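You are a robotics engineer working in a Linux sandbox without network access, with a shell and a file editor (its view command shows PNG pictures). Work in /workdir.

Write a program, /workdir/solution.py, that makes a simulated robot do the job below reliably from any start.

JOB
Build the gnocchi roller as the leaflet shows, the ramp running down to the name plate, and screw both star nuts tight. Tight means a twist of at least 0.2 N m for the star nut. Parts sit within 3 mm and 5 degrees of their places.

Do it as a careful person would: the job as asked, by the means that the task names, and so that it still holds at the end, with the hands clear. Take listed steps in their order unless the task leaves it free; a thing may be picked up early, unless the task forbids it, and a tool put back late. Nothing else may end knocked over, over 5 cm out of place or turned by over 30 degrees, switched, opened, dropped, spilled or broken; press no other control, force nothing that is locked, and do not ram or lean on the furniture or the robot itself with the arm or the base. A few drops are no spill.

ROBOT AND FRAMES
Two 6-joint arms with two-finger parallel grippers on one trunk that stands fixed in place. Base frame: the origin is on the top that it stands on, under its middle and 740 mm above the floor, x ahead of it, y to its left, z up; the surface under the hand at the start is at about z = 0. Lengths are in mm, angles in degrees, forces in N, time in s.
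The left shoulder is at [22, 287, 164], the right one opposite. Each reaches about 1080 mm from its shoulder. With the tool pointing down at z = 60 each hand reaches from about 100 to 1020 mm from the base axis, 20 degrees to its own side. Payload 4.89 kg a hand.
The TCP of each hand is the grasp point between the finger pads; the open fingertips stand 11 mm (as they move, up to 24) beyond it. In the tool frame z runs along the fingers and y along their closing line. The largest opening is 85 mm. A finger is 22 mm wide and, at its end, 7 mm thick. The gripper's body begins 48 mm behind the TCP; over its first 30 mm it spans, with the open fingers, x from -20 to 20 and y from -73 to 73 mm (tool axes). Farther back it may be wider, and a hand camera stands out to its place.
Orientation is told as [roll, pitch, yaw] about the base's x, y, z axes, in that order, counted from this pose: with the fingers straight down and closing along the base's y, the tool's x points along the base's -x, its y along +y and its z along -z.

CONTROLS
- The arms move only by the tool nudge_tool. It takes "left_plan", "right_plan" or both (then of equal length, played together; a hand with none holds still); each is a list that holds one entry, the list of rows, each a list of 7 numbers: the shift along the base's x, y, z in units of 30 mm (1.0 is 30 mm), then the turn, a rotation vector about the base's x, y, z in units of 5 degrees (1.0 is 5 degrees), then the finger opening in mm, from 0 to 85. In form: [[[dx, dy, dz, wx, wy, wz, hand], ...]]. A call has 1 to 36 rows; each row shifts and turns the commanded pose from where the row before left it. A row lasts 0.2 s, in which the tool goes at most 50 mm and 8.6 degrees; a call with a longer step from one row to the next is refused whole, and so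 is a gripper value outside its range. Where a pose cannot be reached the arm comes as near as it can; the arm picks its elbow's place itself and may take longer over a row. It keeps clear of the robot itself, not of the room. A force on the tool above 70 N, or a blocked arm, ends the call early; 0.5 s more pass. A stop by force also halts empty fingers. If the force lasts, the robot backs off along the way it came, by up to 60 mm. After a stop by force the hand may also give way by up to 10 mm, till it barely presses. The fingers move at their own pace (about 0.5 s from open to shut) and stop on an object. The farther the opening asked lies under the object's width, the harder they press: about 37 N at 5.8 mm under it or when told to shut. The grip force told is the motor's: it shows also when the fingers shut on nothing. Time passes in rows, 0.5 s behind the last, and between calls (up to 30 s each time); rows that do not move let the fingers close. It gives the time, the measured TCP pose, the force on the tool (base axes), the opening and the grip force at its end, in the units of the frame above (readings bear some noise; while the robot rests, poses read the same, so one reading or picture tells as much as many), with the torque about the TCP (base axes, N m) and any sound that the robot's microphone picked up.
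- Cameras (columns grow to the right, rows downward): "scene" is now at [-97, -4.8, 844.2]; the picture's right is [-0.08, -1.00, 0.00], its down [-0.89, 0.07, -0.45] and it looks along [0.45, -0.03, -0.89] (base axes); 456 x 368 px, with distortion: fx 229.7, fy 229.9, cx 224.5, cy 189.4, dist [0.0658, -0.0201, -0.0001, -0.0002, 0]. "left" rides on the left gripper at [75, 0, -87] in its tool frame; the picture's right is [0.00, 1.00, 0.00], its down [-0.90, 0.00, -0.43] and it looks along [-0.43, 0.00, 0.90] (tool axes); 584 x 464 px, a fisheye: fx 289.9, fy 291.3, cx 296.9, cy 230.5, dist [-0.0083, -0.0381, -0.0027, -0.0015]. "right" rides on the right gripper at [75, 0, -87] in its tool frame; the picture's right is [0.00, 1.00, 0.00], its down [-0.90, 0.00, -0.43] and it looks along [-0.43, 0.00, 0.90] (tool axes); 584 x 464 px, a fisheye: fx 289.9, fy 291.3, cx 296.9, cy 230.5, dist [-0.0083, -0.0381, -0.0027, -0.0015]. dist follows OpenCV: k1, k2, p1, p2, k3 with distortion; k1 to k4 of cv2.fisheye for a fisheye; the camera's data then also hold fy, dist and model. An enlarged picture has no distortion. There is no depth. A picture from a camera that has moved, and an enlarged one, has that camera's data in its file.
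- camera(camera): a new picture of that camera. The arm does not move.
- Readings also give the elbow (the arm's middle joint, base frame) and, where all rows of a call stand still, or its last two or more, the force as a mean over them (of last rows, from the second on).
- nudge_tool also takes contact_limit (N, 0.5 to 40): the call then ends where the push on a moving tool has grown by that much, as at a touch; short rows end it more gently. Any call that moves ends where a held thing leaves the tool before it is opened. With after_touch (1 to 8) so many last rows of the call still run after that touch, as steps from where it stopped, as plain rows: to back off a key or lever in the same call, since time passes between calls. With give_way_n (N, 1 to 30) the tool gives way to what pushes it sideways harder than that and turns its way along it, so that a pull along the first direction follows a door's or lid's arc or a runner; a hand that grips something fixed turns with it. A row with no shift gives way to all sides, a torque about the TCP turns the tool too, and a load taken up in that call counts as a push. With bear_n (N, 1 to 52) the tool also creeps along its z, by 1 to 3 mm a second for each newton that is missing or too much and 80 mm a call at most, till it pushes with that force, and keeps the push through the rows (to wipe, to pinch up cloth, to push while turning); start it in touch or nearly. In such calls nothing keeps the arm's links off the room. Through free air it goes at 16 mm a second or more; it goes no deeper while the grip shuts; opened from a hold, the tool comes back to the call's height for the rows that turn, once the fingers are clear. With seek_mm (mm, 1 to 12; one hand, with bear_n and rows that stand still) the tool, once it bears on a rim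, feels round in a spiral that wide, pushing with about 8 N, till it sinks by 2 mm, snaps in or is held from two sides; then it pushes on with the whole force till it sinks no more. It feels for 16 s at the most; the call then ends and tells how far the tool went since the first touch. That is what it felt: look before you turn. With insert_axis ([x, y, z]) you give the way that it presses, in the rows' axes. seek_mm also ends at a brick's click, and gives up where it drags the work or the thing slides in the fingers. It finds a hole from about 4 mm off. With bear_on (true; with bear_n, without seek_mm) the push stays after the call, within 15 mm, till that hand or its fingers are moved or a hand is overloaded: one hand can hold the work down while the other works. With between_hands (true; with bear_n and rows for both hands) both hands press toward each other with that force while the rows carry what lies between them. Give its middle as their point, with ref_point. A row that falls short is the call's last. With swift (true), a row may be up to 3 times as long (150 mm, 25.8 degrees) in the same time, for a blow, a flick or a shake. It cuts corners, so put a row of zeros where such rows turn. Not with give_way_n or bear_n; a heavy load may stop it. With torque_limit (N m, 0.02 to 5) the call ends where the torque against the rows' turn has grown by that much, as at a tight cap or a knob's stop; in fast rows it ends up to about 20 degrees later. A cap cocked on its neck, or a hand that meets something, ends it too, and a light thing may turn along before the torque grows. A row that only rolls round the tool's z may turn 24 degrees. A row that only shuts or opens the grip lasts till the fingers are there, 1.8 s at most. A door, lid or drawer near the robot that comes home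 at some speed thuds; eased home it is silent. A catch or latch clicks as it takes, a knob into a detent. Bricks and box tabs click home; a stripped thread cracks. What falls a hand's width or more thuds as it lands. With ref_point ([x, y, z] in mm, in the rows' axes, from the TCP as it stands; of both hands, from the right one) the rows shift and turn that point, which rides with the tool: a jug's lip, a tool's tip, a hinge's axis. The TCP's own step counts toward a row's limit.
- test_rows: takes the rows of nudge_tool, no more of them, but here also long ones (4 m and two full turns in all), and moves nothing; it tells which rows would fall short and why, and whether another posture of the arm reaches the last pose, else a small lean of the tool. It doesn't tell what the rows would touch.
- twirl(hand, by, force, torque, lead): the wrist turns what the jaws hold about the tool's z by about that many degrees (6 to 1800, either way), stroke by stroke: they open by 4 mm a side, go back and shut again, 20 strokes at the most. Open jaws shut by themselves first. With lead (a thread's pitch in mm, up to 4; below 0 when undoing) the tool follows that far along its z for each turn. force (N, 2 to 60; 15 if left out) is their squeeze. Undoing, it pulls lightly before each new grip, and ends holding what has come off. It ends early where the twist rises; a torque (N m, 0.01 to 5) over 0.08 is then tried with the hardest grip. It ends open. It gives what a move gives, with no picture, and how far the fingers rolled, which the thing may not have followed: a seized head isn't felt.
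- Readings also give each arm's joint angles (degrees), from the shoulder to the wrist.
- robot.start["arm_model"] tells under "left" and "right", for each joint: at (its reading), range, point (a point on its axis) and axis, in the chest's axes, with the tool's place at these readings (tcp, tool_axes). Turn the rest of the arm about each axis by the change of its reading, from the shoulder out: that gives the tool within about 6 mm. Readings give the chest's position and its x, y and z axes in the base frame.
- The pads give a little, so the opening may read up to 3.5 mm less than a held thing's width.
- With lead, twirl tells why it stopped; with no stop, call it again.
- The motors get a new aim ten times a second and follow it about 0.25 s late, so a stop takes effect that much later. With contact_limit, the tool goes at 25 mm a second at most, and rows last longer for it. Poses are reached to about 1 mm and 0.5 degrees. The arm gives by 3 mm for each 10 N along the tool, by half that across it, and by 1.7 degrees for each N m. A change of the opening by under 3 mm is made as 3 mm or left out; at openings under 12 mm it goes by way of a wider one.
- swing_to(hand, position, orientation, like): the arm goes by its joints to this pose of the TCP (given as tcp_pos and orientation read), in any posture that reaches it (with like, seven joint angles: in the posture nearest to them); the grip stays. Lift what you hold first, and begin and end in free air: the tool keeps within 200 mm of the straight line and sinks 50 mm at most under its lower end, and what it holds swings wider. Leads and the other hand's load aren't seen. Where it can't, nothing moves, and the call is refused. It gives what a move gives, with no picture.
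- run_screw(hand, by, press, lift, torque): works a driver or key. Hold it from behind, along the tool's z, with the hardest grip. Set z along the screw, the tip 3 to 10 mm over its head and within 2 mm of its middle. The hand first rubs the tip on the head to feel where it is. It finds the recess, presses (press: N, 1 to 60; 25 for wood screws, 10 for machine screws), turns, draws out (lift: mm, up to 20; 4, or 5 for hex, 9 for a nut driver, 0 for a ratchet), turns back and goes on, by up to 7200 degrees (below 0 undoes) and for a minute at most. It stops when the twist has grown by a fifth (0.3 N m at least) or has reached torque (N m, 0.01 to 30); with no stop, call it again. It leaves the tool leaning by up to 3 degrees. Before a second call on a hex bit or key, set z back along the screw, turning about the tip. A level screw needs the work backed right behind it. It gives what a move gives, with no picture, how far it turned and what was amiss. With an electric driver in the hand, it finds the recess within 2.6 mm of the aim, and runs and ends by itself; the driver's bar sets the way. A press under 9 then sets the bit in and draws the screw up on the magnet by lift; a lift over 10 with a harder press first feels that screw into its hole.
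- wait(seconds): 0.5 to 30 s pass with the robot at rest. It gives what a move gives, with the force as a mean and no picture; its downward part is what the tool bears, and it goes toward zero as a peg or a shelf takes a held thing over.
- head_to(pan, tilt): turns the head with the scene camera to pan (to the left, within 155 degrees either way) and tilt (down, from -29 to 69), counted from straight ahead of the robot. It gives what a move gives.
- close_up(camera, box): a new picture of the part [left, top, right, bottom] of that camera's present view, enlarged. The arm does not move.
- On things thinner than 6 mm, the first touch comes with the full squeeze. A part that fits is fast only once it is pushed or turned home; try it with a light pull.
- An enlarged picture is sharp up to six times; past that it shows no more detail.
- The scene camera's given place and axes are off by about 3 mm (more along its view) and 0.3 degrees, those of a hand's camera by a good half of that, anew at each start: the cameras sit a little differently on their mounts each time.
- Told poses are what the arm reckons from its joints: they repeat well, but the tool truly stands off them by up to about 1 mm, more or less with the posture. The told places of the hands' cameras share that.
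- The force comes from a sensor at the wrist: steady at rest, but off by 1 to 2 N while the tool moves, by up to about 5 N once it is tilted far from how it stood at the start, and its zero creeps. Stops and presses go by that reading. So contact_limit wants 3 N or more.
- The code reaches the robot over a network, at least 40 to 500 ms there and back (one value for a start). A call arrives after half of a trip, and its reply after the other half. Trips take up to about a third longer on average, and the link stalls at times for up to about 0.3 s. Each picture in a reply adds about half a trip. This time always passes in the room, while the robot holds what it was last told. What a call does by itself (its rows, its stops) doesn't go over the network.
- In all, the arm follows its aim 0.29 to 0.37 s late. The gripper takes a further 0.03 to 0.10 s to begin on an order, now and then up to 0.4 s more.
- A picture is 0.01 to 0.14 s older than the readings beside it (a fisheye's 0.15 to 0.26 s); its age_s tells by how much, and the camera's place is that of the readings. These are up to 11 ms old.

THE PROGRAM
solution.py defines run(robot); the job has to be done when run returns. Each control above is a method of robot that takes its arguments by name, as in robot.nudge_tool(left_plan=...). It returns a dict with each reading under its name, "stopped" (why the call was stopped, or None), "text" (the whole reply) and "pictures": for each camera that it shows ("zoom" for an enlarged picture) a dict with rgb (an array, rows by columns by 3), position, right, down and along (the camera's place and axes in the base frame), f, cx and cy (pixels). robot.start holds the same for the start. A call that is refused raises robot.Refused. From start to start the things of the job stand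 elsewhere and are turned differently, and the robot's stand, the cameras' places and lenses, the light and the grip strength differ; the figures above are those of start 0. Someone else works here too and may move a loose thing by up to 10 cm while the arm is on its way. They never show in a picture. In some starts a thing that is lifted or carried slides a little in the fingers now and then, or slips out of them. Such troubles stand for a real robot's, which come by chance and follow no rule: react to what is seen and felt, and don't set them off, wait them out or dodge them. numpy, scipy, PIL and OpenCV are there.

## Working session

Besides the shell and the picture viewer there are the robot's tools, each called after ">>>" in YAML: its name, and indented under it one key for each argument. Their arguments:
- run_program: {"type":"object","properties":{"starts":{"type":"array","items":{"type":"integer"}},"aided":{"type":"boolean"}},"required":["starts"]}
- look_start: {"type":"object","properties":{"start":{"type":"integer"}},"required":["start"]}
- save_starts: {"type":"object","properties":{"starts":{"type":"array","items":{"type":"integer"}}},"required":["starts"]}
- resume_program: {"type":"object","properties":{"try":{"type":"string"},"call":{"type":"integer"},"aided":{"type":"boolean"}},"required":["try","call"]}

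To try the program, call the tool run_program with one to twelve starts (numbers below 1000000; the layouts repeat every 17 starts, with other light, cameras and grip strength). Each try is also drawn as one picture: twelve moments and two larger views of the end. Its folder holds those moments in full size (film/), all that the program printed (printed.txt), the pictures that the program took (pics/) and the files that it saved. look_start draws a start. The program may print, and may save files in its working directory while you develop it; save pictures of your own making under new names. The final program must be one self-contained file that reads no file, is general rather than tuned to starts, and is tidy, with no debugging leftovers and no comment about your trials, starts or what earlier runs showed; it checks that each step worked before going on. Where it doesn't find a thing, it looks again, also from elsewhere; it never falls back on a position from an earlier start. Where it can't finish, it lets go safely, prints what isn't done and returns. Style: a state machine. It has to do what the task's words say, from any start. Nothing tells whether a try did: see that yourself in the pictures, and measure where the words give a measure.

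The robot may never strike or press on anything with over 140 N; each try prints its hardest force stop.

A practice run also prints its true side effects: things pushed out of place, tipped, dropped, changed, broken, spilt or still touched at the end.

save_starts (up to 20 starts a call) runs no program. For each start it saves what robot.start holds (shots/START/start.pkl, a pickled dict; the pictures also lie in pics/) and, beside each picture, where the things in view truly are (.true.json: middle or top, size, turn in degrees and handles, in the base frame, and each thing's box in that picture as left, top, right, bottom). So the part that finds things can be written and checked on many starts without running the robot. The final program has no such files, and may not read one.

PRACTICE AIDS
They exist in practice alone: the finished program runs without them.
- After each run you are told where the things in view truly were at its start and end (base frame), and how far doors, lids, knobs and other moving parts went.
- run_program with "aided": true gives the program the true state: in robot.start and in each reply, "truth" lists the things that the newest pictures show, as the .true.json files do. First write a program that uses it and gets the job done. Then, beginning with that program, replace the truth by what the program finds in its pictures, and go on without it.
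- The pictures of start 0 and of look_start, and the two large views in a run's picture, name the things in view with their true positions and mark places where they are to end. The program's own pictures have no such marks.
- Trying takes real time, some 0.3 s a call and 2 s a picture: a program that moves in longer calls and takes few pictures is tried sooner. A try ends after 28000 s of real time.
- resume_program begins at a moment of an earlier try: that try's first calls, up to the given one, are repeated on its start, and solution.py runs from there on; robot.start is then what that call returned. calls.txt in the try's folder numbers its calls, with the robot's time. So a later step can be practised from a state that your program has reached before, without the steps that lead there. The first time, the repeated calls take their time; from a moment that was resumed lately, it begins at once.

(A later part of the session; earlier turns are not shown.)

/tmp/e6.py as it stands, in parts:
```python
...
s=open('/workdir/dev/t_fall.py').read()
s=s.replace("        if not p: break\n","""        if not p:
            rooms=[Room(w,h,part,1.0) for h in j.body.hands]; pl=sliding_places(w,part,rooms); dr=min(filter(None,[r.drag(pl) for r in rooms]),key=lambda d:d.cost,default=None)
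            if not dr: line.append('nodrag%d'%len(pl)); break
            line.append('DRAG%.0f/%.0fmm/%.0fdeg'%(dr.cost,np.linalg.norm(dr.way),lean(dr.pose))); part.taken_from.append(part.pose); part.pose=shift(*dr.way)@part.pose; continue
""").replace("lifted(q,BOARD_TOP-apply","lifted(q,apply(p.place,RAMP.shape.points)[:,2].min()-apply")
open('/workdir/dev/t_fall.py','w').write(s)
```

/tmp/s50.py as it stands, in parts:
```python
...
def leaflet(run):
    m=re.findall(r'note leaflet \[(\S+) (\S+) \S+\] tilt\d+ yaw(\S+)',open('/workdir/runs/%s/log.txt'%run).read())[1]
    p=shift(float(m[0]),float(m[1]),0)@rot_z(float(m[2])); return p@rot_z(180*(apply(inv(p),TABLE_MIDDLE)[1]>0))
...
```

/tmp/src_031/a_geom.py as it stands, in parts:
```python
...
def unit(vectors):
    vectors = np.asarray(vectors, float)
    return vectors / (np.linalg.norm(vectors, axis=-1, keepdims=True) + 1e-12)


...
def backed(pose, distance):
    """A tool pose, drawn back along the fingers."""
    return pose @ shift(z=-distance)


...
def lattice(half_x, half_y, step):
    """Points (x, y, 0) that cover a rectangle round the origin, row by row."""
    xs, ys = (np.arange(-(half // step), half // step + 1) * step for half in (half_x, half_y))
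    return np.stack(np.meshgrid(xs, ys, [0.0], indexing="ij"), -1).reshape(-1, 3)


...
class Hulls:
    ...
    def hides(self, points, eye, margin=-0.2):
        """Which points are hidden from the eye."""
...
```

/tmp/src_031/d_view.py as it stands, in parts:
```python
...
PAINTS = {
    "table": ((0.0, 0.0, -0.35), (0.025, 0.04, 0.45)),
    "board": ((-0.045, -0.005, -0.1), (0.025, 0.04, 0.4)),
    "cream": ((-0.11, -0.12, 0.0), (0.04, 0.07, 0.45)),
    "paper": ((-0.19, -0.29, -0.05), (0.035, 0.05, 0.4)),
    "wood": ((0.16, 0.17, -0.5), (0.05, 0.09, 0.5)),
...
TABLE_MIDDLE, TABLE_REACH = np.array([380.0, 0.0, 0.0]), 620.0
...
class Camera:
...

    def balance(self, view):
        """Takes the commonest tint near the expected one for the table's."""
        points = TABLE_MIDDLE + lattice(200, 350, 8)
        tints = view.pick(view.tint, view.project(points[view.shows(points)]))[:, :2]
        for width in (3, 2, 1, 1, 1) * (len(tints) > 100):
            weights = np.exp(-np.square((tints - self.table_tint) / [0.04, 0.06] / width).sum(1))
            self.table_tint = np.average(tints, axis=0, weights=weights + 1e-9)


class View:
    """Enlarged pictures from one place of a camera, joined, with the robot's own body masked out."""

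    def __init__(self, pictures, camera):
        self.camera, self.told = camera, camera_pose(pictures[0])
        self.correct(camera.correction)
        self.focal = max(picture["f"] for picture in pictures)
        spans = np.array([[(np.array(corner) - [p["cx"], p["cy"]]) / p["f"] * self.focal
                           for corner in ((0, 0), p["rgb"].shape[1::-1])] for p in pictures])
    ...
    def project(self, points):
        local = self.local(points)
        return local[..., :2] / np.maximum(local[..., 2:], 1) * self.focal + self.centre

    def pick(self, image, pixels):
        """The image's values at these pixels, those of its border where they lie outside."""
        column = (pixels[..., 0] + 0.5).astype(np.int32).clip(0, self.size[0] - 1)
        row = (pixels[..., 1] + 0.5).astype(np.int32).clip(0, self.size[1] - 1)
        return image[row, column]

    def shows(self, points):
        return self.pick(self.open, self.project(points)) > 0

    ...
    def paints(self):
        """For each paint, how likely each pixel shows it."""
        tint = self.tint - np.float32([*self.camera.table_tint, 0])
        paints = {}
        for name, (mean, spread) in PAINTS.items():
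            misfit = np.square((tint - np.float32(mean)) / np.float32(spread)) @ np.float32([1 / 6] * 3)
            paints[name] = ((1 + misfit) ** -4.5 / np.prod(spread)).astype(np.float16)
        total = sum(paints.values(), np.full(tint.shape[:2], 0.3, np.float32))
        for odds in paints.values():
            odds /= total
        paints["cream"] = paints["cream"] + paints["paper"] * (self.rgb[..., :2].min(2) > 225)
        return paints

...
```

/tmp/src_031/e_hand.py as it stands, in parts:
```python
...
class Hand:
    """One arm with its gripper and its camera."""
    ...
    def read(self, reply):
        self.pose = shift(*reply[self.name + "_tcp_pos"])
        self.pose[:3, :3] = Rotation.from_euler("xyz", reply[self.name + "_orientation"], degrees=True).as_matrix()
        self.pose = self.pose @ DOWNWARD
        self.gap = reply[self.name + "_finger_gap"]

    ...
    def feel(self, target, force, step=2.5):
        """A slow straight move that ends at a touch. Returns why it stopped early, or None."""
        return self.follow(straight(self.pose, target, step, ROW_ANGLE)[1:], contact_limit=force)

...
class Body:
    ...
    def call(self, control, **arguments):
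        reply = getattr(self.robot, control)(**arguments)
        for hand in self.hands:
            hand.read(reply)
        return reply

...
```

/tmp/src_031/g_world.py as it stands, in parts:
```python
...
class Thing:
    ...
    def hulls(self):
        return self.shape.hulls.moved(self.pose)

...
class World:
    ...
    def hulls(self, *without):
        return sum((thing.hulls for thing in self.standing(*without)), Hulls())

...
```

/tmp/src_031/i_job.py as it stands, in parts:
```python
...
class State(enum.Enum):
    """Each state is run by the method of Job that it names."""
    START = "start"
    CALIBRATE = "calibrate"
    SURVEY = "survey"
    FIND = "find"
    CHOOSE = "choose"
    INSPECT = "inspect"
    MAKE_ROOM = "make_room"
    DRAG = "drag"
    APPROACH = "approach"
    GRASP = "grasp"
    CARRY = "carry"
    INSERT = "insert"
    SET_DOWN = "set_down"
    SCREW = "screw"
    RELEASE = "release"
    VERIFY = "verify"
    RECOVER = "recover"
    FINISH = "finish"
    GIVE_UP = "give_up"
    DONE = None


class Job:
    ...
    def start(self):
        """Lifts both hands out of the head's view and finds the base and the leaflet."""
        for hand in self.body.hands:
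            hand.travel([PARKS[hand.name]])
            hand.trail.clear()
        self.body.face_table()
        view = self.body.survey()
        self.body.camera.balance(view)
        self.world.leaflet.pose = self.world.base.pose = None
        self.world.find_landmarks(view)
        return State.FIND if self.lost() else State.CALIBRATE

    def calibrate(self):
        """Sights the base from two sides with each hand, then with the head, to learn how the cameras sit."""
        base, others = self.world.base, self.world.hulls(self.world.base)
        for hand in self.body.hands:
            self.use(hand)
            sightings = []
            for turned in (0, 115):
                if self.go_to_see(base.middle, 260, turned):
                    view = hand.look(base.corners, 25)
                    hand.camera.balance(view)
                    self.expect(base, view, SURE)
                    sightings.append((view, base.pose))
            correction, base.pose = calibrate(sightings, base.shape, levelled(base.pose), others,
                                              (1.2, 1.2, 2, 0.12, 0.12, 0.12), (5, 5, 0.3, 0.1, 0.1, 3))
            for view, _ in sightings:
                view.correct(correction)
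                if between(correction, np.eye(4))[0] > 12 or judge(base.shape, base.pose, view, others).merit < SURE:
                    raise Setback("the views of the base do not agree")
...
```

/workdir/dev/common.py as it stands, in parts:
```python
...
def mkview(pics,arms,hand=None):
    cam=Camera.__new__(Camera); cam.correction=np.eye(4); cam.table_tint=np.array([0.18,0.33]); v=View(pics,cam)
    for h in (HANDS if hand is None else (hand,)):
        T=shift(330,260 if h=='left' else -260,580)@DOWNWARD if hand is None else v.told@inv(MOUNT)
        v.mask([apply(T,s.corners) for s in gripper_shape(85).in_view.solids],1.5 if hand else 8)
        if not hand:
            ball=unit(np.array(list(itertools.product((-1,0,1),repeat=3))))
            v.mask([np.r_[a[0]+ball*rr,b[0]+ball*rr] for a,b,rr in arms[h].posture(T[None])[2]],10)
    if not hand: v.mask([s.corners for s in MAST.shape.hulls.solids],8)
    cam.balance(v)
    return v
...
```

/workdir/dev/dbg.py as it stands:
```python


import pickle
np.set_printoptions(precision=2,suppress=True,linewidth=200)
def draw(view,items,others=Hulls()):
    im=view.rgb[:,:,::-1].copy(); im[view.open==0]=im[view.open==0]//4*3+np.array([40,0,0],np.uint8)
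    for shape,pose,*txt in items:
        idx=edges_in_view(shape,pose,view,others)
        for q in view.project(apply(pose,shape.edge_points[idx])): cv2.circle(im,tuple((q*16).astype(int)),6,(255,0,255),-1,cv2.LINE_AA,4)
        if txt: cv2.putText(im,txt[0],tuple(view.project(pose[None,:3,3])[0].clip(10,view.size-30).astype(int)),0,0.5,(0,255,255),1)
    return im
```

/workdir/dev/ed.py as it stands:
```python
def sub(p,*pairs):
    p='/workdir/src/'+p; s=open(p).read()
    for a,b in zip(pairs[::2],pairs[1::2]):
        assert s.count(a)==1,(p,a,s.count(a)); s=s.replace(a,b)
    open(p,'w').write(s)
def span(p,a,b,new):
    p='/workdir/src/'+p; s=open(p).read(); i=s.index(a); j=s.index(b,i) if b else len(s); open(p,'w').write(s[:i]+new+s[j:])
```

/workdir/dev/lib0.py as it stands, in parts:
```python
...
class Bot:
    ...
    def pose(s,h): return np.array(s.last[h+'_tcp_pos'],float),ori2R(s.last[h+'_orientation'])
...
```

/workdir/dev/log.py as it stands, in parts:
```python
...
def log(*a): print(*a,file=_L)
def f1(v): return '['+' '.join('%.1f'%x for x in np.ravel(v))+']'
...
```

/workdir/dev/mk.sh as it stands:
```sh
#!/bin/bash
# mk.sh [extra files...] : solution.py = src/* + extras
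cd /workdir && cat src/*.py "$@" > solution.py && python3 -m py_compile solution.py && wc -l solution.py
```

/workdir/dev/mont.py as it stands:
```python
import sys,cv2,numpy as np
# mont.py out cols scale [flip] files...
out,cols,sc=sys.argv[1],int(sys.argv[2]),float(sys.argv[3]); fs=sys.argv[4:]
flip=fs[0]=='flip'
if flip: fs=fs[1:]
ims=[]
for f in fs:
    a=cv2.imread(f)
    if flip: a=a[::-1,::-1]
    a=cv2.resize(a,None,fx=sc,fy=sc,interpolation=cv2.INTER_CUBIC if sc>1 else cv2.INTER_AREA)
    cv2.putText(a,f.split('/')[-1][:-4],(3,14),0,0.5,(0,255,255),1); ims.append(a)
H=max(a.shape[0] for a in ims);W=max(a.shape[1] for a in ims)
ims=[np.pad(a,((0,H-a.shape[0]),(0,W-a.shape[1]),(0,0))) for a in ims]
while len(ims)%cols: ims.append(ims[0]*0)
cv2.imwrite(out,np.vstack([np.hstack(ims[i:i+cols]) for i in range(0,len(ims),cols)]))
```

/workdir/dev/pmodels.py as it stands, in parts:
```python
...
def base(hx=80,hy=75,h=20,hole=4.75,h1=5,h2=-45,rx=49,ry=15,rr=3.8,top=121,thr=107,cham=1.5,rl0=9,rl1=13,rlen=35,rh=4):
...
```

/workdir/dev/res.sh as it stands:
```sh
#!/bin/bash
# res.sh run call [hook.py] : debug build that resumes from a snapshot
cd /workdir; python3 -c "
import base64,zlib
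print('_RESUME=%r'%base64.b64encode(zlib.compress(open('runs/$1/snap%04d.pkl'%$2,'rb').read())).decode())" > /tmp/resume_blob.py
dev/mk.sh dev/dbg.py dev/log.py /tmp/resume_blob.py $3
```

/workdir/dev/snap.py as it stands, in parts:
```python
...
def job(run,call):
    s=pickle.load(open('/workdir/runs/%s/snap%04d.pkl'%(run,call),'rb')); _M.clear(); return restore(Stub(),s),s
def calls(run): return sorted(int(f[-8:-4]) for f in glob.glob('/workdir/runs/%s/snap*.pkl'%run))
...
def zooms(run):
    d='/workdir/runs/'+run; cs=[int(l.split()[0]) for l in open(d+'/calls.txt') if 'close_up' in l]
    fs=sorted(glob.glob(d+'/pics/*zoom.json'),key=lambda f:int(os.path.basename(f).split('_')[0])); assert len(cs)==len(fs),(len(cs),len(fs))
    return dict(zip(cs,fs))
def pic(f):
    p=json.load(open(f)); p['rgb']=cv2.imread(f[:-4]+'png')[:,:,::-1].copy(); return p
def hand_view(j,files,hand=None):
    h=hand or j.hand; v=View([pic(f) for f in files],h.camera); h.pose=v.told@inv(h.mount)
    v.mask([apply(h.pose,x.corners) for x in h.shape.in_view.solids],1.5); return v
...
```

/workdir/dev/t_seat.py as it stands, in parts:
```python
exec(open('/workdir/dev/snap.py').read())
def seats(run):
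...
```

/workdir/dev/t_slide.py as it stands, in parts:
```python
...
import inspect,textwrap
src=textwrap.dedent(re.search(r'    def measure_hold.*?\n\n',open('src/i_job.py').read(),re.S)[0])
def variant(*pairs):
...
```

View /workdir/view/a.png

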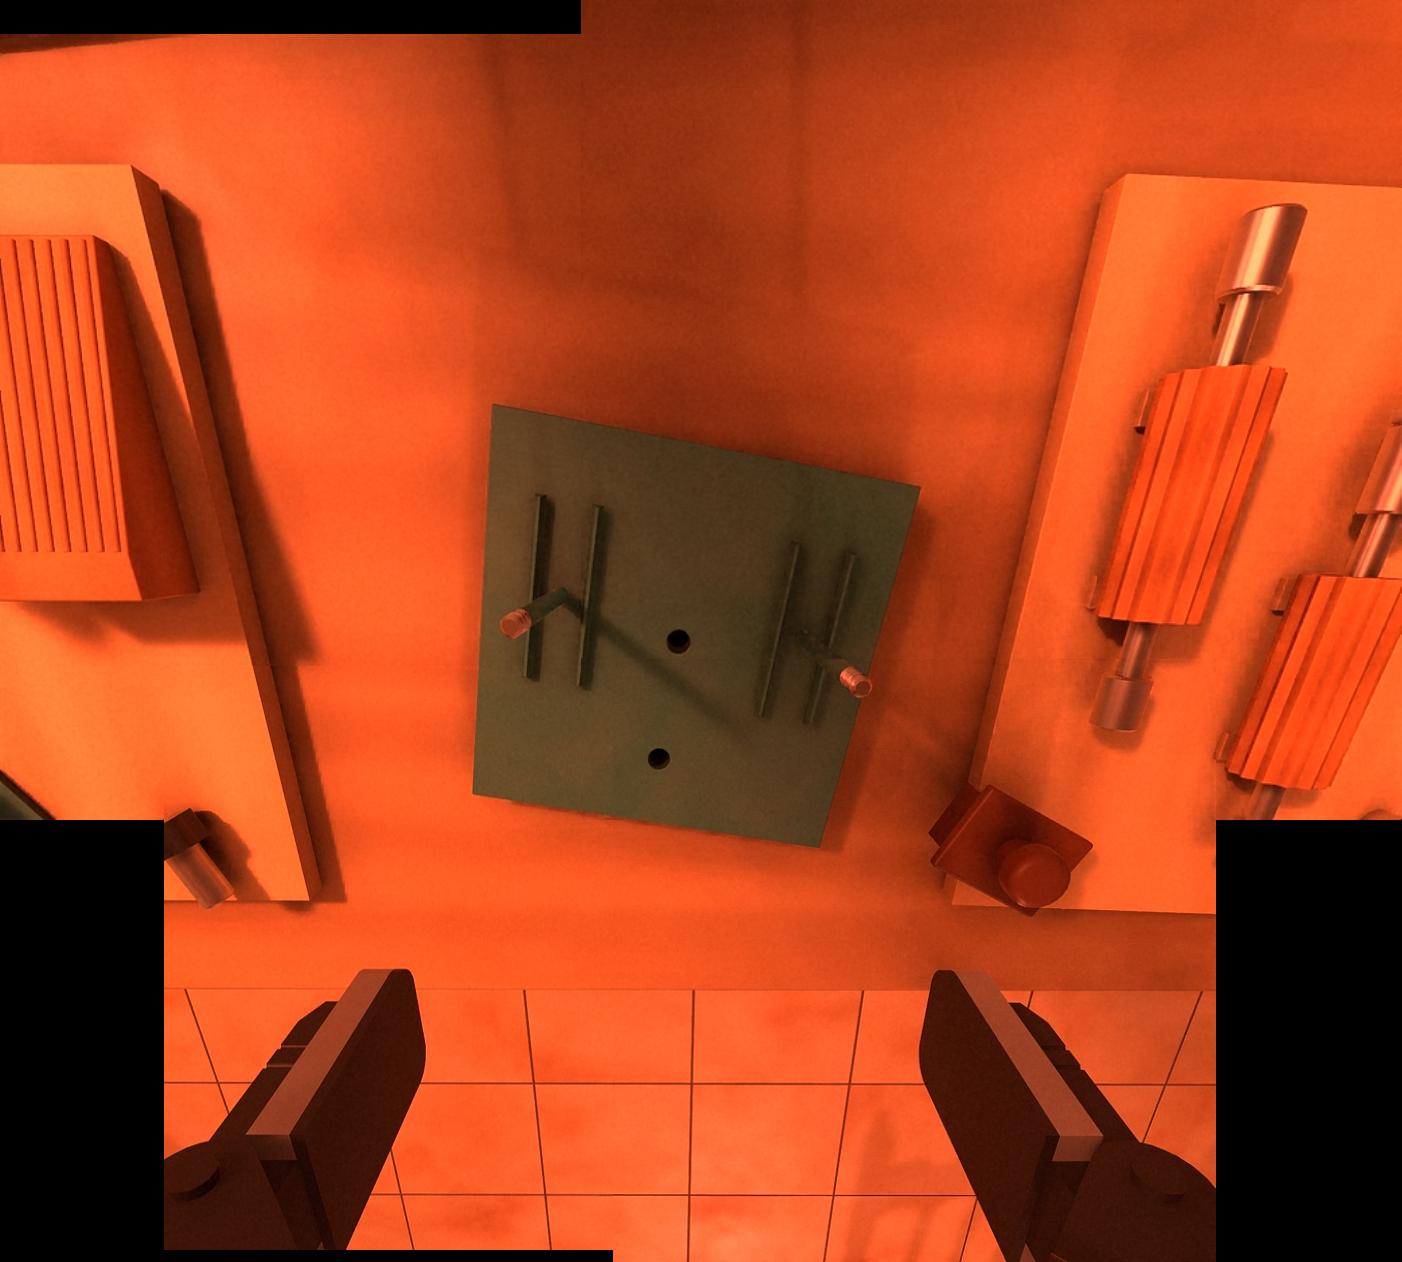

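```bash
cd /workdir && export OMP_NUM_THREADS=1 OPENBLAS_NUM_THREADS=1 && cat > /tmp/e.py <<'E'
exec(open('/workdir/dev/ed.py').read())
span('d_view.py','    def balance(self, view):','class View:','''    def balance(self, view, things):
        """Takes the commonest tint between the things for the table's."""
        points = TABLE_MIDDLE + lattice(250, 350, 8)
        points = points[view.shows(points) & ~things.hides(points, view.eye, 12.0)]
        if len(points) > 100:
            tints = view.pick(view.tint, view.project(points))[:, :2]
            self.table_tint = np.median(tints, axis=0)
            for width in (3, 2, 1, 1, 1):
                weights = np.exp(-np.square((tints - self.table_tint) / [0.04, 0.06] / width).sum(1))
                self.table_tint = np.average(tints, axis=0, weights=weights + 1e-9)


''')
sub('d_view.py','''        """For each paint, how likely each pixel shows it."""
        tint = self.tint - np.float32([*self.camera.table_tint, 0])
        paints = {}
        for name, (mean, spread) in PAINTS.items():
            misfit = np.square((tint - np.float32(mean)) / np.float32(spread)) @ np.float32([1 / 6] * 3)
''','''        """For each paint, how likely each pixel shows it. Where red is at its limit, the paint may be redder."""
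        tint = self.tint - np.float32([*self.camera.table_tint, 0])
        paints, clipped = {}, (self.rgb[..., 0] > 250) & (self.rgb[..., 1] < 190)
        for name, (mean, spread) in PAINTS.items():
            misfit = (tint - np.float32(mean)) / np.float32(spread)
            misfit[clipped, 0] = misfit[clipped, 0].clip(0)
            misfit = np.square(misfit) @ np.float32([1 / 6] * 3)
''')
sub('i_job.py','''        self.body.camera.balance(view)
        self.world.leaflet.pose = self.world.base.pose = None
''','''        self.world.leaflet.pose = self.world.base.pose = None
        self.body.camera.balance(view, self.world.hulls())
''','hand.camera.balance(view)','hand.camera.balance(view, self.world.hulls())')
E
python3 /tmp/e.py; cat dev/ed.py; grep -n "class View" -B16 src/d_view.py; sed -i 's/cam.balance(v)/cam.balance(v,Hulls())/' dev/common.py; grep -n "balance" dev/*.py
cat > /tmp/t.py <<'E'
exec(open('/workdir/dev/snap.py').read())
for d in sorted(glob.glob('runs/0[23]*_start*')):
    run=os.path.basename(d)
    if run[:3] not in('025','029','031','027'): continue
    try: C=calls(run); Z=zooms(run); j,s=job(run,C[1]); j2,s2=job(run,C[2])
    except Exception as e: print(run,repr(e)); continue
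    if s['state']!='CALIBRATE': continue
    cs=[c for c in Z if C[1]<c<=C[2]]; out=[]
    v=View([pic(Z[c]) for c in Z if c<=C[1]],j.body.camera); old=j.body.camera.table_tint; j.body.camera.balance(v,j.world.mast.hulls); out.append(j.body.camera.table_tint-old)
    for k,c in((0,cs[1] if run!='031_start79' else cs[0]),(1,cs[3])):
        h=j.body.hands[k]; v=hand_view(j,[Z[c]],h); h.camera.balance(v,j.world.hulls()); out.append(h.camera.table_tint-j2.body.hands[k].camera.table_tint)
    print(run,*[np.array2string(o,precision=3) for o in out])
E
python3 /tmp/t.py
```

```text
def sub(p,*pairs):
    p='/workdir/src/'+p; s=open(p).read()
    for a,b in zip(pairs[::2],pairs[1::2]):
        assert s.count(a)==1,(p,a,s.count(a)); s=s.replace(a,b)
    open(p,'w').write(s)
def span(p,a,b,new):
    p='/workdir/src/'+p; s=open(p).read(); i=s.index(a); j=s.index(b,i) if b else len(s); open(p,'w').write(s[:i]+new+s[j:])
48-        limits = np.tile(self.lens["rgb"].shape[1::-1], 2)
49-        boxes = np.clip(np.round(boxes), 0, limits).astype(int).tolist()
50-        return View([self.robot.close_up(camera=self.name, box=box)["pictures"]["zoom"] for box in boxes], self)
51-
52-    def balance(self, view, things):
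53-        """Takes the commonest tint between the things for the table's."""
54-        points = TABLE_MIDDLE + lattice(250, 350, 8)
55-        points = points[view.shows(points) & ~things.hides(points, view.eye, 12.0)]
56-        if len(points) > 100:
57-            tints = view.pick(view.tint, view.project(points))[:, :2]
58-            self.table_tint = np.median(tints, axis=0)
59-            for width in (3, 2, 1, 1, 1):
60-                weights = np.exp(-np.square((tints - self.table_tint) / [0.04, 0.06] / width).sum(1))
61-                self.table_tint = np.average(tints, axis=0, weights=weights + 1e-9)
62-
63-
64:class View:
dev/common.py:14:    cam.balance(v,Hulls())
dev/t_cal.py:12:            p=pic(Z[c]); p['position']=np.array(p['position'])+dz*np.array(p['along']); v=View([p],cam); cam.balance(v); seen=w.locate(w.base,v); w.base.put(seen.pose); S.append((v,w.base.pose)); ms.append(round(seen.merit,2))
025_start52 [0.007 0.001] [0.002 0.003] [0.001 0.003]
025_start53 [-0.005 -0.005] [0.002 0.005] [0.002 0.004]
025_start54 [0.008 0.01 ] [0.012 0.018] [0.014 0.021]
025_start55 [ 0.002 -0.001] [0.006 0.008] [0.004 0.006]
025_start56 [0.004 0.002] [0.003 0.006] [0.006 0.011]
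025_start57 [ 0.002 -0.001] [0.002 0.004] [0.003 0.003]
025_start58 [0.003 0.001] [0.003 0.005] [0.004 0.006]
025_start59 [-0.    -0.001] [0.006 0.009] [0.004 0.009]
027_start20 [0.002 0.001] [0.002 0.006] [0.002 0.007]
027_start22 [ 0.002 -0.001] [0.003 0.005] [0.003 0.005]
027_start24 [0.003 0.   ] [0.003 0.006] [0.004 0.007]
027_start25 [ 0.001 -0.001] [0.01  0.013] [0.007 0.009]
027_start26 [-0.001 -0.002] [-0.     0.003] [-0.002  0.   ]
027_start28 [ 0.001 -0.002] [0.003 0.005] [0.008 0.013]
027_start30 [-0.003 -0.002] [0.002 0.005] [-0.     0.002]
027_start32 [0.003 0.   ] [0.001 0.003] [0.003 0.004]
029_start60 [-0.002 -0.002] [0.003 0.006] [0.002 0.002]
029_start64 [-0.003 -0.002] [0.001 0.004] [-0.     0.002]
029_start66 [0.004 0.002] [0.002 0.004] [0.003 0.007]
029_start67 [0.002 0.001] [0.005 0.01 ] [0.003 0.006]
029_start69 [0.004 0.   ] [0.004 0.007] [0.003 0.005]
029_start70 [-0.005 -0.005] [0.002 0.003] [0.    0.002]
029_start71 [-0.001 -0.004] [0.003 0.005] [0.003 0.004]
029_start85 [-0.002 -0.002] [0.    0.001] [-0.001 -0.   ]
031_start72 [0.001 0.001] [0.002 0.009] [0.003 0.009]
031_start73 [0.004 0.002] [0.002 0.003] [0.006 0.011]
031_start74 [0.004 0.   ] [0.004 0.007] [0.003 0.007]
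031_start75 [0.002 0.001] [0.003 0.005] [0.003 0.003]
031_start76 [0. 0.] [0.005 0.008] [0.004 0.007]
031_start77 [-0.003 -0.003] [0.003 0.006] [0.001 0.002]
031_start79 [ 0.002 -0.   ] [0.724 0.295] [0.853 0.585]
031_start80 [0.003 0.002] [0.007 0.01 ] [0.004 0.009]
```

```bash
cd /workdir && grep -n "second star nut" runs/031_start76/log.txt | head -3; awk '/second star nut/{f=1} f' runs/031_start76/log.txt | cut -c1-190 | head -90; ls runs/031_start76/*.jpg | tail -12
```

```text
196:SURVEY t=750 cpu=138 wall=02:58:21 call~349 second star nut
198:CHOOSE t=756 cpu=140 wall=02:58:32 call~359 second star nut
200:APPROACH t=756 cpu=143 wall=02:58:39 call~363 second star nut
SURVEY t=750 cpu=138 wall=02:58:21 call~349 second star nut
   d074 missing []
CHOOSE t=756 cpu=140 wall=02:58:32 call~359 second star nut
  plan STAND left c30.1 w 26.2 open 44 44 lean 27>53 from [370.1 226.0 23.4] tilt80 yaw68 to [389.0 237.1 16.0] tilt0 yaw-150
APPROACH t=756 cpu=143 wall=02:58:39 call~363 second star nut
   see d075 star nut d [0.2 -0.5 -1.9 -3.1 0.8 -0.7] m0.82 e0.86 c0.74 s1.00
   see d076 star nut d [-0.1 0.6 -0.1 -0.1 -0.2 -0.2] m0.85 e0.90 c0.75 s1.00
GRASP t=770 cpu=143 wall=02:58:46 call~368 second star nut
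  gap 25.6
CARRY t=781 cpu=143 wall=02:58:54 call~374 second star nut
    ! nudge_tool row 5 (left hand): the held thing left the tool  [405.3 205.0 112.7] F [-1.0 -0.9 0.3] T [0.09, -0.14, -0.11] gap 16.4
  SETBACK stopped in row 5 (left hand): the held thing left the tool; the commanded pose is now the measured one
RECOVER t=785 cpu=143 wall=02:58:59 call~376 second star nut
SURVEY t=790 cpu=144 wall=02:59:02 call~378 second star nut
   note star nut [408.5 103.9 5.5] tilt73 yaw161 m0.76 moved 154
   d077 missing []
CHOOSE t=794 cpu=151 wall=02:59:19 call~388 second star nut
INSPECT t=794 cpu=194 wall=03:00:02 call~388 second star nut
   see d078 star nut d [-1.4 -0.2 1.6 2.4 9.9 -0.4] m0.88 e0.92 c0.79 s0.92
MAKE_ROOM t=835 cpu=242 wall=03:01:18 call~392 second star nut
DRAG t=835 cpu=242 wall=03:01:18 call~392 second star nut
    ! nudge_tool row 19 (left hand): touch  [413.6 134.4 49.5] F [-1.1 0.1 -0.1] T [-0.01, -0.17, 0.02] gap 0.0
    feel short by [-1.0 2.6 11.1]
SURVEY t=883 cpu=247 wall=03:01:58 call~398 second star nut
   note star nut [406.0 103.4 9.5] tilt85 yaw150 m0.71 moved 63
   d079 missing []
CHOOSE t=888 cpu=255 wall=03:02:16 call~408 second star nut
INSPECT t=888 cpu=300 wall=03:03:02 call~408 second star nut
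   see d080 star nut d [0.5 -0.2 -2.2 2.8 -5.8 -0.9] m0.78 e0.75 c0.85 s0.93
MAKE_ROOM t=929 cpu=346 wall=03:04:22 call~412 second star nut
DRAG t=929 cpu=346 wall=03:04:22 call~412 second star nut
INSPECT t=929 cpu=357 wall=03:04:34 call~412 second star nut
   see d081 star nut d [0.4 0.6 -0.6 2.0 -3.4 -0.3] m0.82 e0.80 c0.87 s0.93
MAKE_ROOM t=968 cpu=403 wall=03:05:52 call~416 second star nut
DRAG t=968 cpu=403 wall=03:05:52 call~416 second star nut
    ! nudge_tool row 18 (right hand): touch  [414.2 135.2 50.3] F [0.6 0.2 -0.9] T [-0.08, 0.03, -0.01] gap 0.0
    feel short by [-2.1 2.1 11.9]
SURVEY t=1018 cpu=411 wall=03:06:42 call~421 second star nut
   note star nut [402.4 102.5 15.4] tilt71 yaw157 m0.76 moved 97
   d082 missing []
CHOOSE t=1023 cpu=420 wall=03:06:59 call~431 second star nut
INSPECT t=1023 cpu=465 wall=03:07:45 call~431 second star nut
   see d083 star nut d [5.4 2.0 -9.5 1.8 9.9 -1.7] m0.84 e0.87 c0.78 s0.85
MAKE_ROOM t=1064 cpu=511 wall=03:09:02 call~435 second star nut
DRAG t=1064 cpu=511 wall=03:09:02 call~435 second star nut
INSPECT t=1064 cpu=522 wall=03:09:13 call~435 second star nut
   see d084 star nut d [-0.3 -0.3 0.7 2.2 3.7 1.5] m0.88 e0.91 c0.81 s0.84
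MAKE_ROOM t=1104 cpu=567 wall=03:10:30 call~439 second star nut
DRAG t=1104 cpu=567 wall=03:10:30 call~439 second star nut
    ! nudge_tool row 19 (right hand): touch  [417.7 134.3 50.5] F [0.4 -0.5 -0.6] T [0.03, 0.02, 0.02] gap 0.0
    feel short by [0.1 3.2 12.3]
SURVEY t=1153 cpu=575 wall=03:11:19 call~444 second star nut
   note star nut [401.6 103.1 15.4] tilt73 yaw153 m0.72 moved 98
   d085 missing []
CHOOSE t=1159 cpu=583 wall=03:11:35 call~454 second star nut
INSPECT t=1159 cpu=627 wall=03:12:19 call~454 second star nut
   see d086 star nut d [4.9 1.4 -6.9 3.3 7.1 -0.7] m0.85 e0.89 c0.76 s0.82
MAKE_ROOM t=1200 cpu=671 wall=03:13:35 call~458 second star nut
DRAG t=1200 cpu=671 wall=03:13:35 call~458 second star nut
INSPECT t=1200 cpu=681 wall=03:13:45 call~458 second star nut
  SETBACK there is no way to handle the star nut
GIVE_UP t=1200 cpu=681 wall=03:13:45 call~458 second star nut
runs/031_start76/d075_seestar.jpg
runs/031_start76/d076_seestar.jpg
runs/031_start76/d077_stock.jpg
runs/031_start76/d078_seestar.jpg
runs/031_start76/d079_stock.jpg
runs/031_start76/d080_seestar.jpg
runs/031_start76/d081_seestar.jpg
runs/031_start76/d082_stock.jpg
runs/031_start76/d083_seestar.jpg
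runs/031_start76/d084_seestar.jpg
runs/031_start76/d085_stock.jpg
runs/031_start76/d086_seestar.jpg
```

View /workdir/runs/031_start76/film.png

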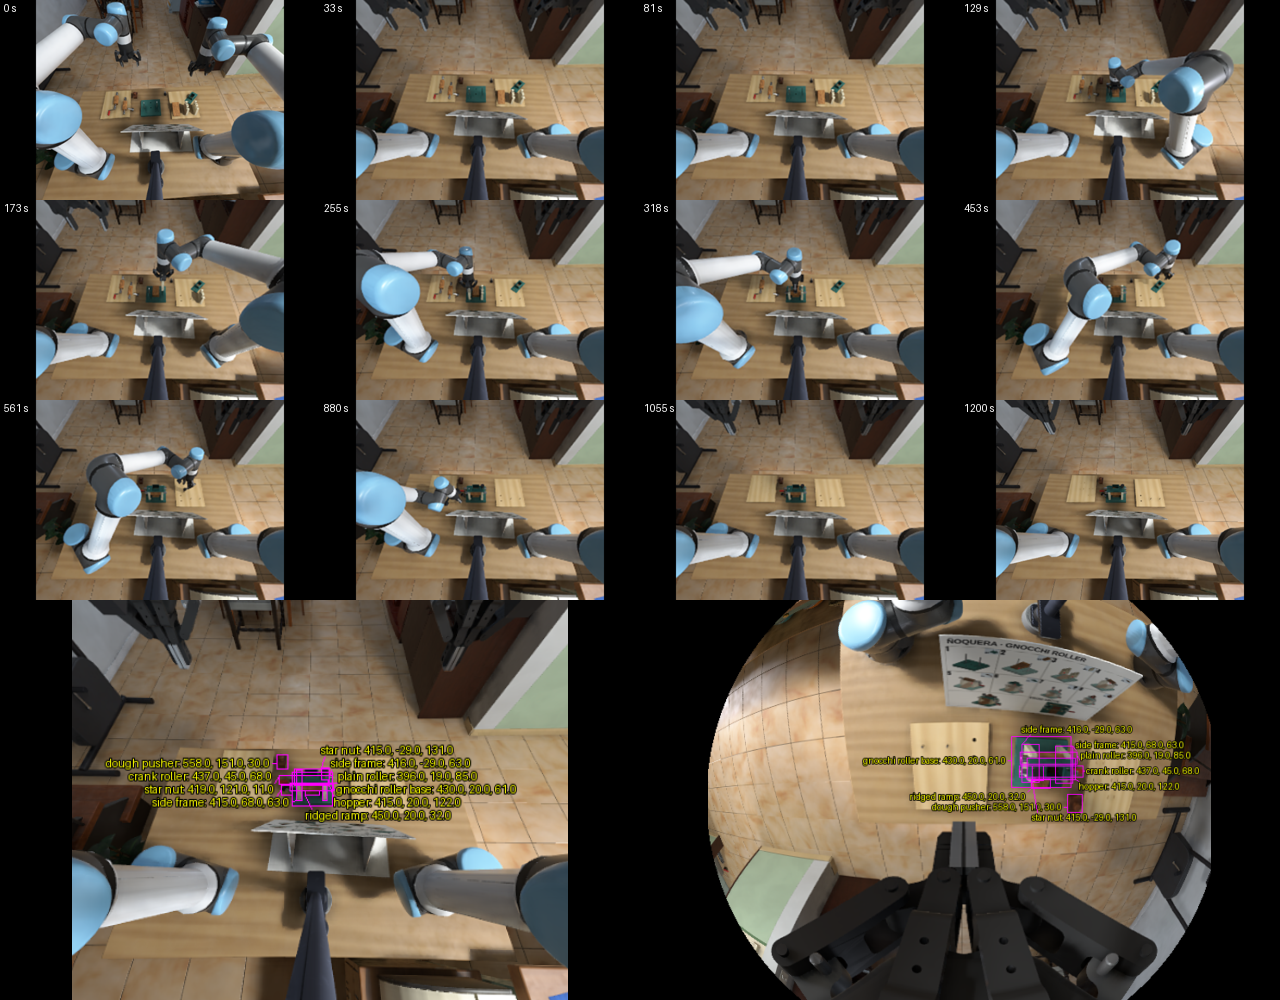

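```bash
cd /workdir && rm -f view/a.png; python3 dev/mont.py view/a.png 3 0.9 runs/031_start76/d0{78,80,83}_*.jpg; grep -n "nut" runs/031_start76/log.txt | head -30 | cut -c1-170
```

```text
17:   note star nut [594.1 -114.5 7.0] tilt79 yaw-96 m0.76 
18:   note star nut [423.4 200.4 29.0] tilt116 yaw-16 m0.65 
104:   see d038 star nut d [0.3 -0.2 -0.5 0.6 0.8 -0.0] m0.82 e0.88 c0.68 s0.99
105:   see d039 star nut d [-0.3 0.3 -0.0 -0.5 -1.1 -0.0] m0.79 e0.83 c0.69 s0.94
116:   see d042 star nut d [-1.5 -1.8 -0.2 15.3 -8.2 0.6] m0.79 e0.91 c0.51 s1.00
153:SURVEY t=493 cpu=121 wall=02:52:14 call~282 first star nut
155:CHOOSE t=498 cpu=123 wall=02:52:23 call~292 first star nut
157:APPROACH t=498 cpu=126 wall=02:52:28 call~296 first star nut
158:   see d059 star nut d [0.2 0.5 -0.7 5.5 -1.0 -0.7] m0.84 e0.85 c0.83 s1.00
159:   see d060 star nut d [0.4 0.0 0.1 0.4 -0.0 -0.1] m0.88 e0.89 c0.84 s1.00
160:GRASP t=514 cpu=127 wall=02:52:36 call~301 first star nut
162:CARRY t=522 cpu=127 wall=02:52:41 call~305 first star nut
163:SET_DOWN t=530 cpu=127 wall=02:52:49 call~307 first star nut
168:RELEASE t=538 cpu=128 wall=02:52:59 call~312 first star nut
169:VERIFY t=543 cpu=128 wall=02:53:02 call~314 first star nut
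170:   see d063 star nut d [0.1 -0.7 -0.2 -0.1 -0.5 0.3] m0.68 e0.94 c0.06 s1.00
171:CHOOSE t=543 cpu=132 wall=02:53:07 call~315 first star nut
173:APPROACH t=543 cpu=133 wall=02:53:10 call~317 first star nut
174:   see d064 star nut d [1.0 -1.1 -0.1 -0.9 -0.2 -0.4] m0.87 e0.90 c0.79 s0.90
175:   see d065 star nut d [0.3 0.1 0.4 -0.1 -0.1 0.1] m0.83 e0.89 c0.68 s0.89
176:GRASP t=556 cpu=133 wall=02:53:18 call~322 first star nut
178:CARRY t=566 cpu=133 wall=02:53:25 call~327 first star nut
179:INSERT t=572 cpu=134 wall=02:53:31 call~329 first star nut
186:SCREW t=585 cpu=135 wall=02:53:48 call~338 first star nut
193:RELEASE t=745 cpu=137 wall=02:58:16 call~346 first star nut
194:VERIFY t=750 cpu=137 wall=02:58:20 call~348 first star nut
196:SURVEY t=750 cpu=138 wall=02:58:21 call~349 second star nut
198:CHOOSE t=756 cpu=140 wall=02:58:32 call~359 second star nut
200:APPROACH t=756 cpu=143 wall=02:58:39 call~363 second star nut
201:   see d075 star nut d [0.2 -0.5 -1.9 -3.1 0.8 -0.7] m0.82 e0.86 c0.74 s1.00
```

View /workdir/view/a.png

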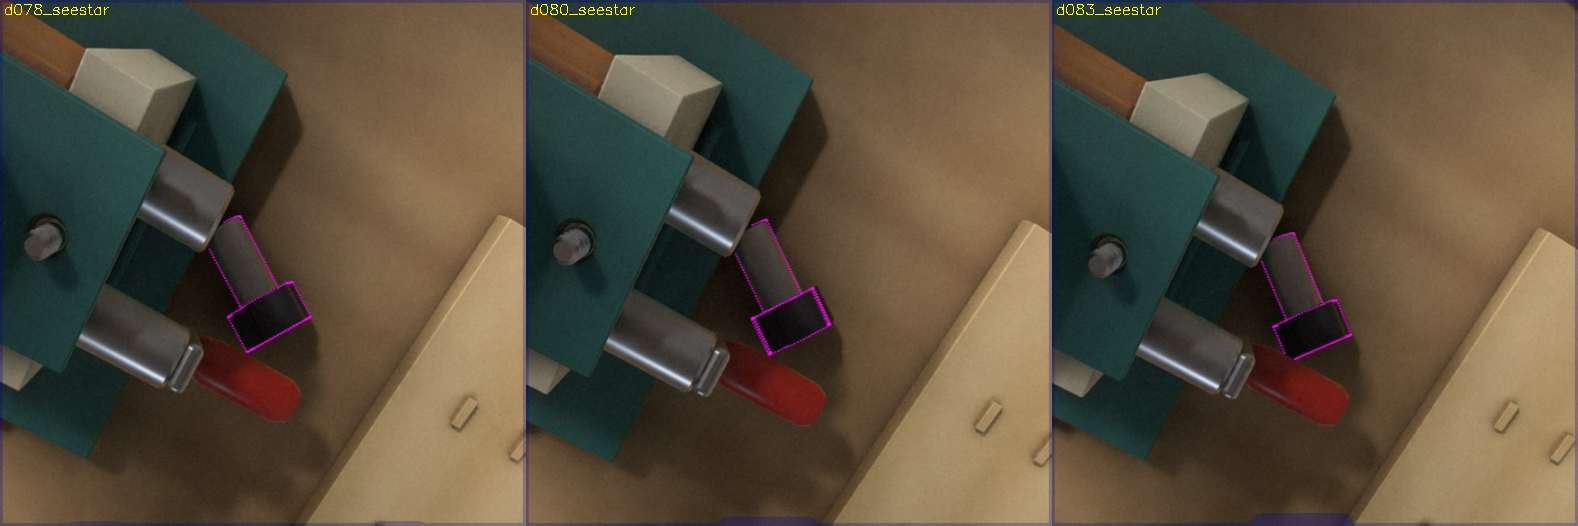

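```bash
cd /workdir && grep -l "^DRAG" runs/*/log.txt; grep -A4 "^DRAG" runs/02*/log.txt | cut -c1-170 | grep -v "INSPECT\|MAKE_ROOM" | head -30; cat > /tmp/hook.py <<'E'

def _HOOK(j):
    old=Hand.follow
    def follow(h,poses,**o):
        if 'bear_n' not in o: return old(h,poses,**o)
        log('drag way',f1((poses[-1]-h.pose)[:3,3]),'z axis',f1(h.pose[:3,2]*10),'y axis',f1(h.pose[:3,1]*10))
        way=(poses[-1]-h.pose)[:3,3]; u=unit(way)
        for k in range(6):
            rows=[[0.0]*7]*(8 if k==0 else 0)+[[*map(float,u*2/30),0,0,0,0.0]]*(4 if k else 0)+[[0.0]*7]*2
            r=j.body.call('nudge_tool',**{h.name+'_plan':[rows]},bear_n=8,bear_on=True)
            log(k,f1(h.pose[:3,3]),r[h.name+'_wrist_force'],r['text'][:200])
            j.robot.camera(camera=h.name)
        h.feel(backed(h.pose,50),12,step=5); j.robot.camera(camera=h.name)
        raise SystemExit
    Hand.follow=follow
E
dev/res.sh 031_start76 392 /tmp/hook.py
```

```text
runs/023_start40/log.txt
runs/024_start40/log.txt
runs/025_start54/log.txt
runs/026_start40/log.txt
runs/027_start24/log.txt
runs/027_start26/log.txt
runs/031_start76/log.txt
runs/023_start40/log.txt:DRAG t=0 cpu=1 wall=21:14:39 call~231 second side frame
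--
runs/024_start40/log.txt:DRAG t=0 cpu=1 wall=21:16:57 call~231 second side frame
runs/024_start40/log.txt-   drag left c7.8 [336.9 59.2 60.6] tilt180 yaw135 [5.2 29.5 0.0]
runs/024_start40/log.txt-   drag right c7.1 [348.8 63.5 64.9] tilt180 yaw-135 [5.2 29.5 0.0]
runs/024_start40/log.txt-    ! nudge_tool row 18 (right hand): touch  [348.7 63.3 61.9] F [0.2 0.3 1.1] T [-0.04, 0.02, 0.02] gap 0.0
runs/024_start40/log.txt-    feel short by [-0.1 -0.2 12.0]
--
runs/024_start40/log.txt:DRAG t=488 cpu=10 wall=21:17:47 call~247 second side frame
runs/024_start40/log.txt-   drag left c-1.5 [517.3 -296.4 75.8] tilt150 yaw133 [-56.4 -20.5 0.0]
runs/024_start40/log.txt-   drag right c-3.4 [530.0 -303.8 79.8] tilt180 yaw180 [-56.4 -20.5 0.0]
runs/024_start40/log.txt-    ! nudge_tool row 20 (right hand): touch  [530.5 -304.3 74.0] F [0.4 -0.1 0.9] T [0.01, 0.04, 0.0] gap 0.0
runs/024_start40/log.txt-    feel short by [0.5 -0.5 9.2]
--
runs/024_start40/log.txt:DRAG t=529 cpu=17 wall=21:18:54 call~263 second side frame
runs/024_start40/log.txt-   drag left c2.6 [330.4 49.8 63.7] tilt180 yaw135 [17.4 98.5 0.0]
runs/024_start40/log.txt-   drag right c2.1 [330.4 49.8 63.7] tilt180 yaw-135 [17.4 98.5 0.0]
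runs/024_start40/log.txt-    ! nudge_tool row 22 (right hand): touch  [331.4 50.7 56.8] F [-0.1 0.3 1.9] T [-0.04, -0.02, 0.01] gap 0.0
runs/024_start40/log.txt-    feel short by [1.0 0.9 8.1]
--
runs/024_start40/log.txt:DRAG t=559 cpu=28 wall=21:19:45 call~279 second side frame
runs/024_start40/log.txt-   drag left c-2.4 [544.0 -151.7 64.7] tilt165 yaw134 [5.2 -29.5 0.0]
runs/024_start40/log.txt-   drag right c-3.6 [551.2 -159.9 68.6] tilt180 yaw180 [5.2 -29.5 0.0]
runs/024_start40/log.txt-    ! nudge_tool row 19 (right hand): touch  [551.2 -159.5 65.3] F [0.0 0.3 1.4] T [-0.04, -0.01, 0.01] gap 0.0
runs/024_start40/log.txt-    feel short by [-0.0 0.4 11.7]
--
runs/025_start54/log.txt:DRAG t=1115 cpu=630 wall=21:55:11 call~544 second star nut
runs/025_start54/log.txt-    ! nudge_tool row 10 (left hand): touch  [443.7 -179.3 66.5] F [0.5 0.5 0.5] T [-0.09, 0.12, 0.0] gap 0.0
runs/025_start54/log.txt-    feel short by [0.7 -0.1 24.0]
runs/025_start54/log.txt-SURVEY t=1161 cpu=639 wall=21:55:57 call~550 second star nut
2651 solution.py
```

>>> resume_program:
  try: "031_start76"
  call: 392

```text
start 76: the program ran to its end; ended at 867 s after 18 calls; force stops 0; side effects: none; picture: runs/040_start76/film.png
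truly, at the start (base frame, mm): gnocchi roller base middle [430.0, 20.0, 61.0], turned 90.0 degrees; ridged ramp middle [390.0, -180.0, 28.0], turned -90.0 degrees; side frame middle [380.0, -325.0, 59.0], turned 90.0 degrees; side frame middle [380.0, -255.0, 59.0], turned 90.0 degrees; plain roller middle [449.0, 228.0, 34.0], turned -179.0 degrees; crank roller middle [482.0, 321.0, 30.0], turned -179.0 degrees; hopper middle [504.0, -330.0, 33.0], turned 138.0 degrees; dough pusher middle [558.0, 151.0, 30.0], turned 0.0 degrees; star nut middle [573.0, -112.0, 11.0], turned 83.0 degrees; star nut middle [421.0, 181.0, 21.0], turned -87.0 degrees; side frame board middle [450.0, -250.0, 19.0], turned 90.0 degrees; roller board middle [488.0, 299.0, 10.0], turned 91.0 degrees; gnocchi roller leaflet middle [184.0, -45.0, 133.0], turned 87.0 degrees
truly, at the end (base frame, mm): gnocchi roller base middle [430.0, 20.0, 61.0], turned 90.0 degrees; ridged ramp middle [450.0, 20.0, 32.0], turned 90.0 degrees; side frame middle [415.0, 68.0, 63.0], turned 90.0 degrees; side frame middle [416.0, -29.0, 63.0], turned 90.0 degrees; plain roller middle [396.0, 19.0, 85.0], turned 90.0 degrees; crank roller middle [437.0, 45.0, 68.0], turned 90.0 degrees; hopper middle [415.0, 20.0, 122.0], turned 90.0 degrees; dough pusher middle [558.0, 151.0, 30.0], turned 0.0 degrees; star nut middle [415.0, -29.0, 131.0], turned 63.0 degrees; star nut middle [417.0, 121.0, 11.0], turned -42.0 degrees; roller board middle [488.0, 299.0, 10.0], turned 91.0 degrees; gnocchi roller leaflet middle [184.0, -45.0, 133.0], turned 87.0 degrees; side frame board middle [450.0, -250.0, 19.0], turned 90.0 degrees
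```

```bash
cd /workdir && cut -c1-260 runs/040_start76/log.txt; rm -f view/a.png; python3 dev/mont.py view/a.png 3 0.9 $(ls runs/040_start76/pics/*left.png | tail -7 | sed -n '1p;2p;3p;4p;6p;7p')
```

```text
DRAG t=0 cpu=1 wall=04:01:46 call~392 second star nut
    ! nudge_tool row 19 (left hand): touch  [413.4 134.4 49.4] F [-0.7 -0.2 0.8] T [0.06, -0.11, 0.02] gap 0.0
    feel short by [-1.2 2.6 11.0]
drag way [-56.4 20.5 0.0] z axis [1.3 -2.3 -9.6] y axis [7.1 7.0 -0.7]
0 [413.6 134.7 49.3] [-2.0, 1.0, 8.2] time: 852.6
left_tcp_pos: [413.6, 134.7, 49.3]
left_orientation: [-4.0, -14.8, -44.6]
left_wrist_force: [-2.0, 1.0, 8.2]
left_mean force: [-2.08, 0.9, 7.24]
left_still pressing with: 8
left_torque: [0
1 [406.2 136.2 45.8] [-2.4, 0.2, 5.5] time: 854.8
left_tcp_pos: [406.2, 136.2, 45.8]
left_orientation: [-4.0, -14.8, -44.7]
left_wrist_force: [-2.4, 0.2, 5.5]
left_mean force: [-1.44, 0.01, 3.79]
left_still pressing with: 8
left_torque: [
2 [399.2 137.3 39.8] [-0.5, -0.1, 0.0] time: 856.9
left_tcp_pos: [399.2, 137.3, 39.8]
left_orientation: [-4.0, -14.2, -44.7]
left_wrist_force: [-0.5, -0.1, 0.0]
left_mean force: [-0.32, -0.58, -0.09]
left_still pressing with: 8
left_torque
3 [393.6 137.3 26.0] [-1.8, 2.2, 7.2] time: 859.0
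left_tcp_pos: [393.6, 137.3, 26.0]
left_orientation: [-3.8, -14.1, -44.7]
left_wrist_force: [-1.8, 2.2, 7.2]
left_mean force: [-1.46, 1.06, 4.34]
left_still pressing with: 8
left_torque: [
4 [389.3 138.8 26.1] [4.1, -0.5, 8.9] time: 861.2
left_tcp_pos: [389.3, 138.8, 26.1]
left_orientation: [-3.6, -14.7, -44.8]
left_wrist_force: [4.1, -0.5, 8.9]
left_mean force: [4.48, -0.97, 8.72]
left_still pressing with: 8
left_torque: [
5 [381.6 141.6 26.0] [5.0, -2.2, 9.4] time: 863.3
left_tcp_pos: [381.6, 141.6, 26.0]
left_orientation: [-3.6, -14.7, -44.8]
left_wrist_force: [5.0, -2.2, 9.4]
left_mean force: [5.55, -2.36, 10.27]
left_still pressing with: 8
left_torque: 
```

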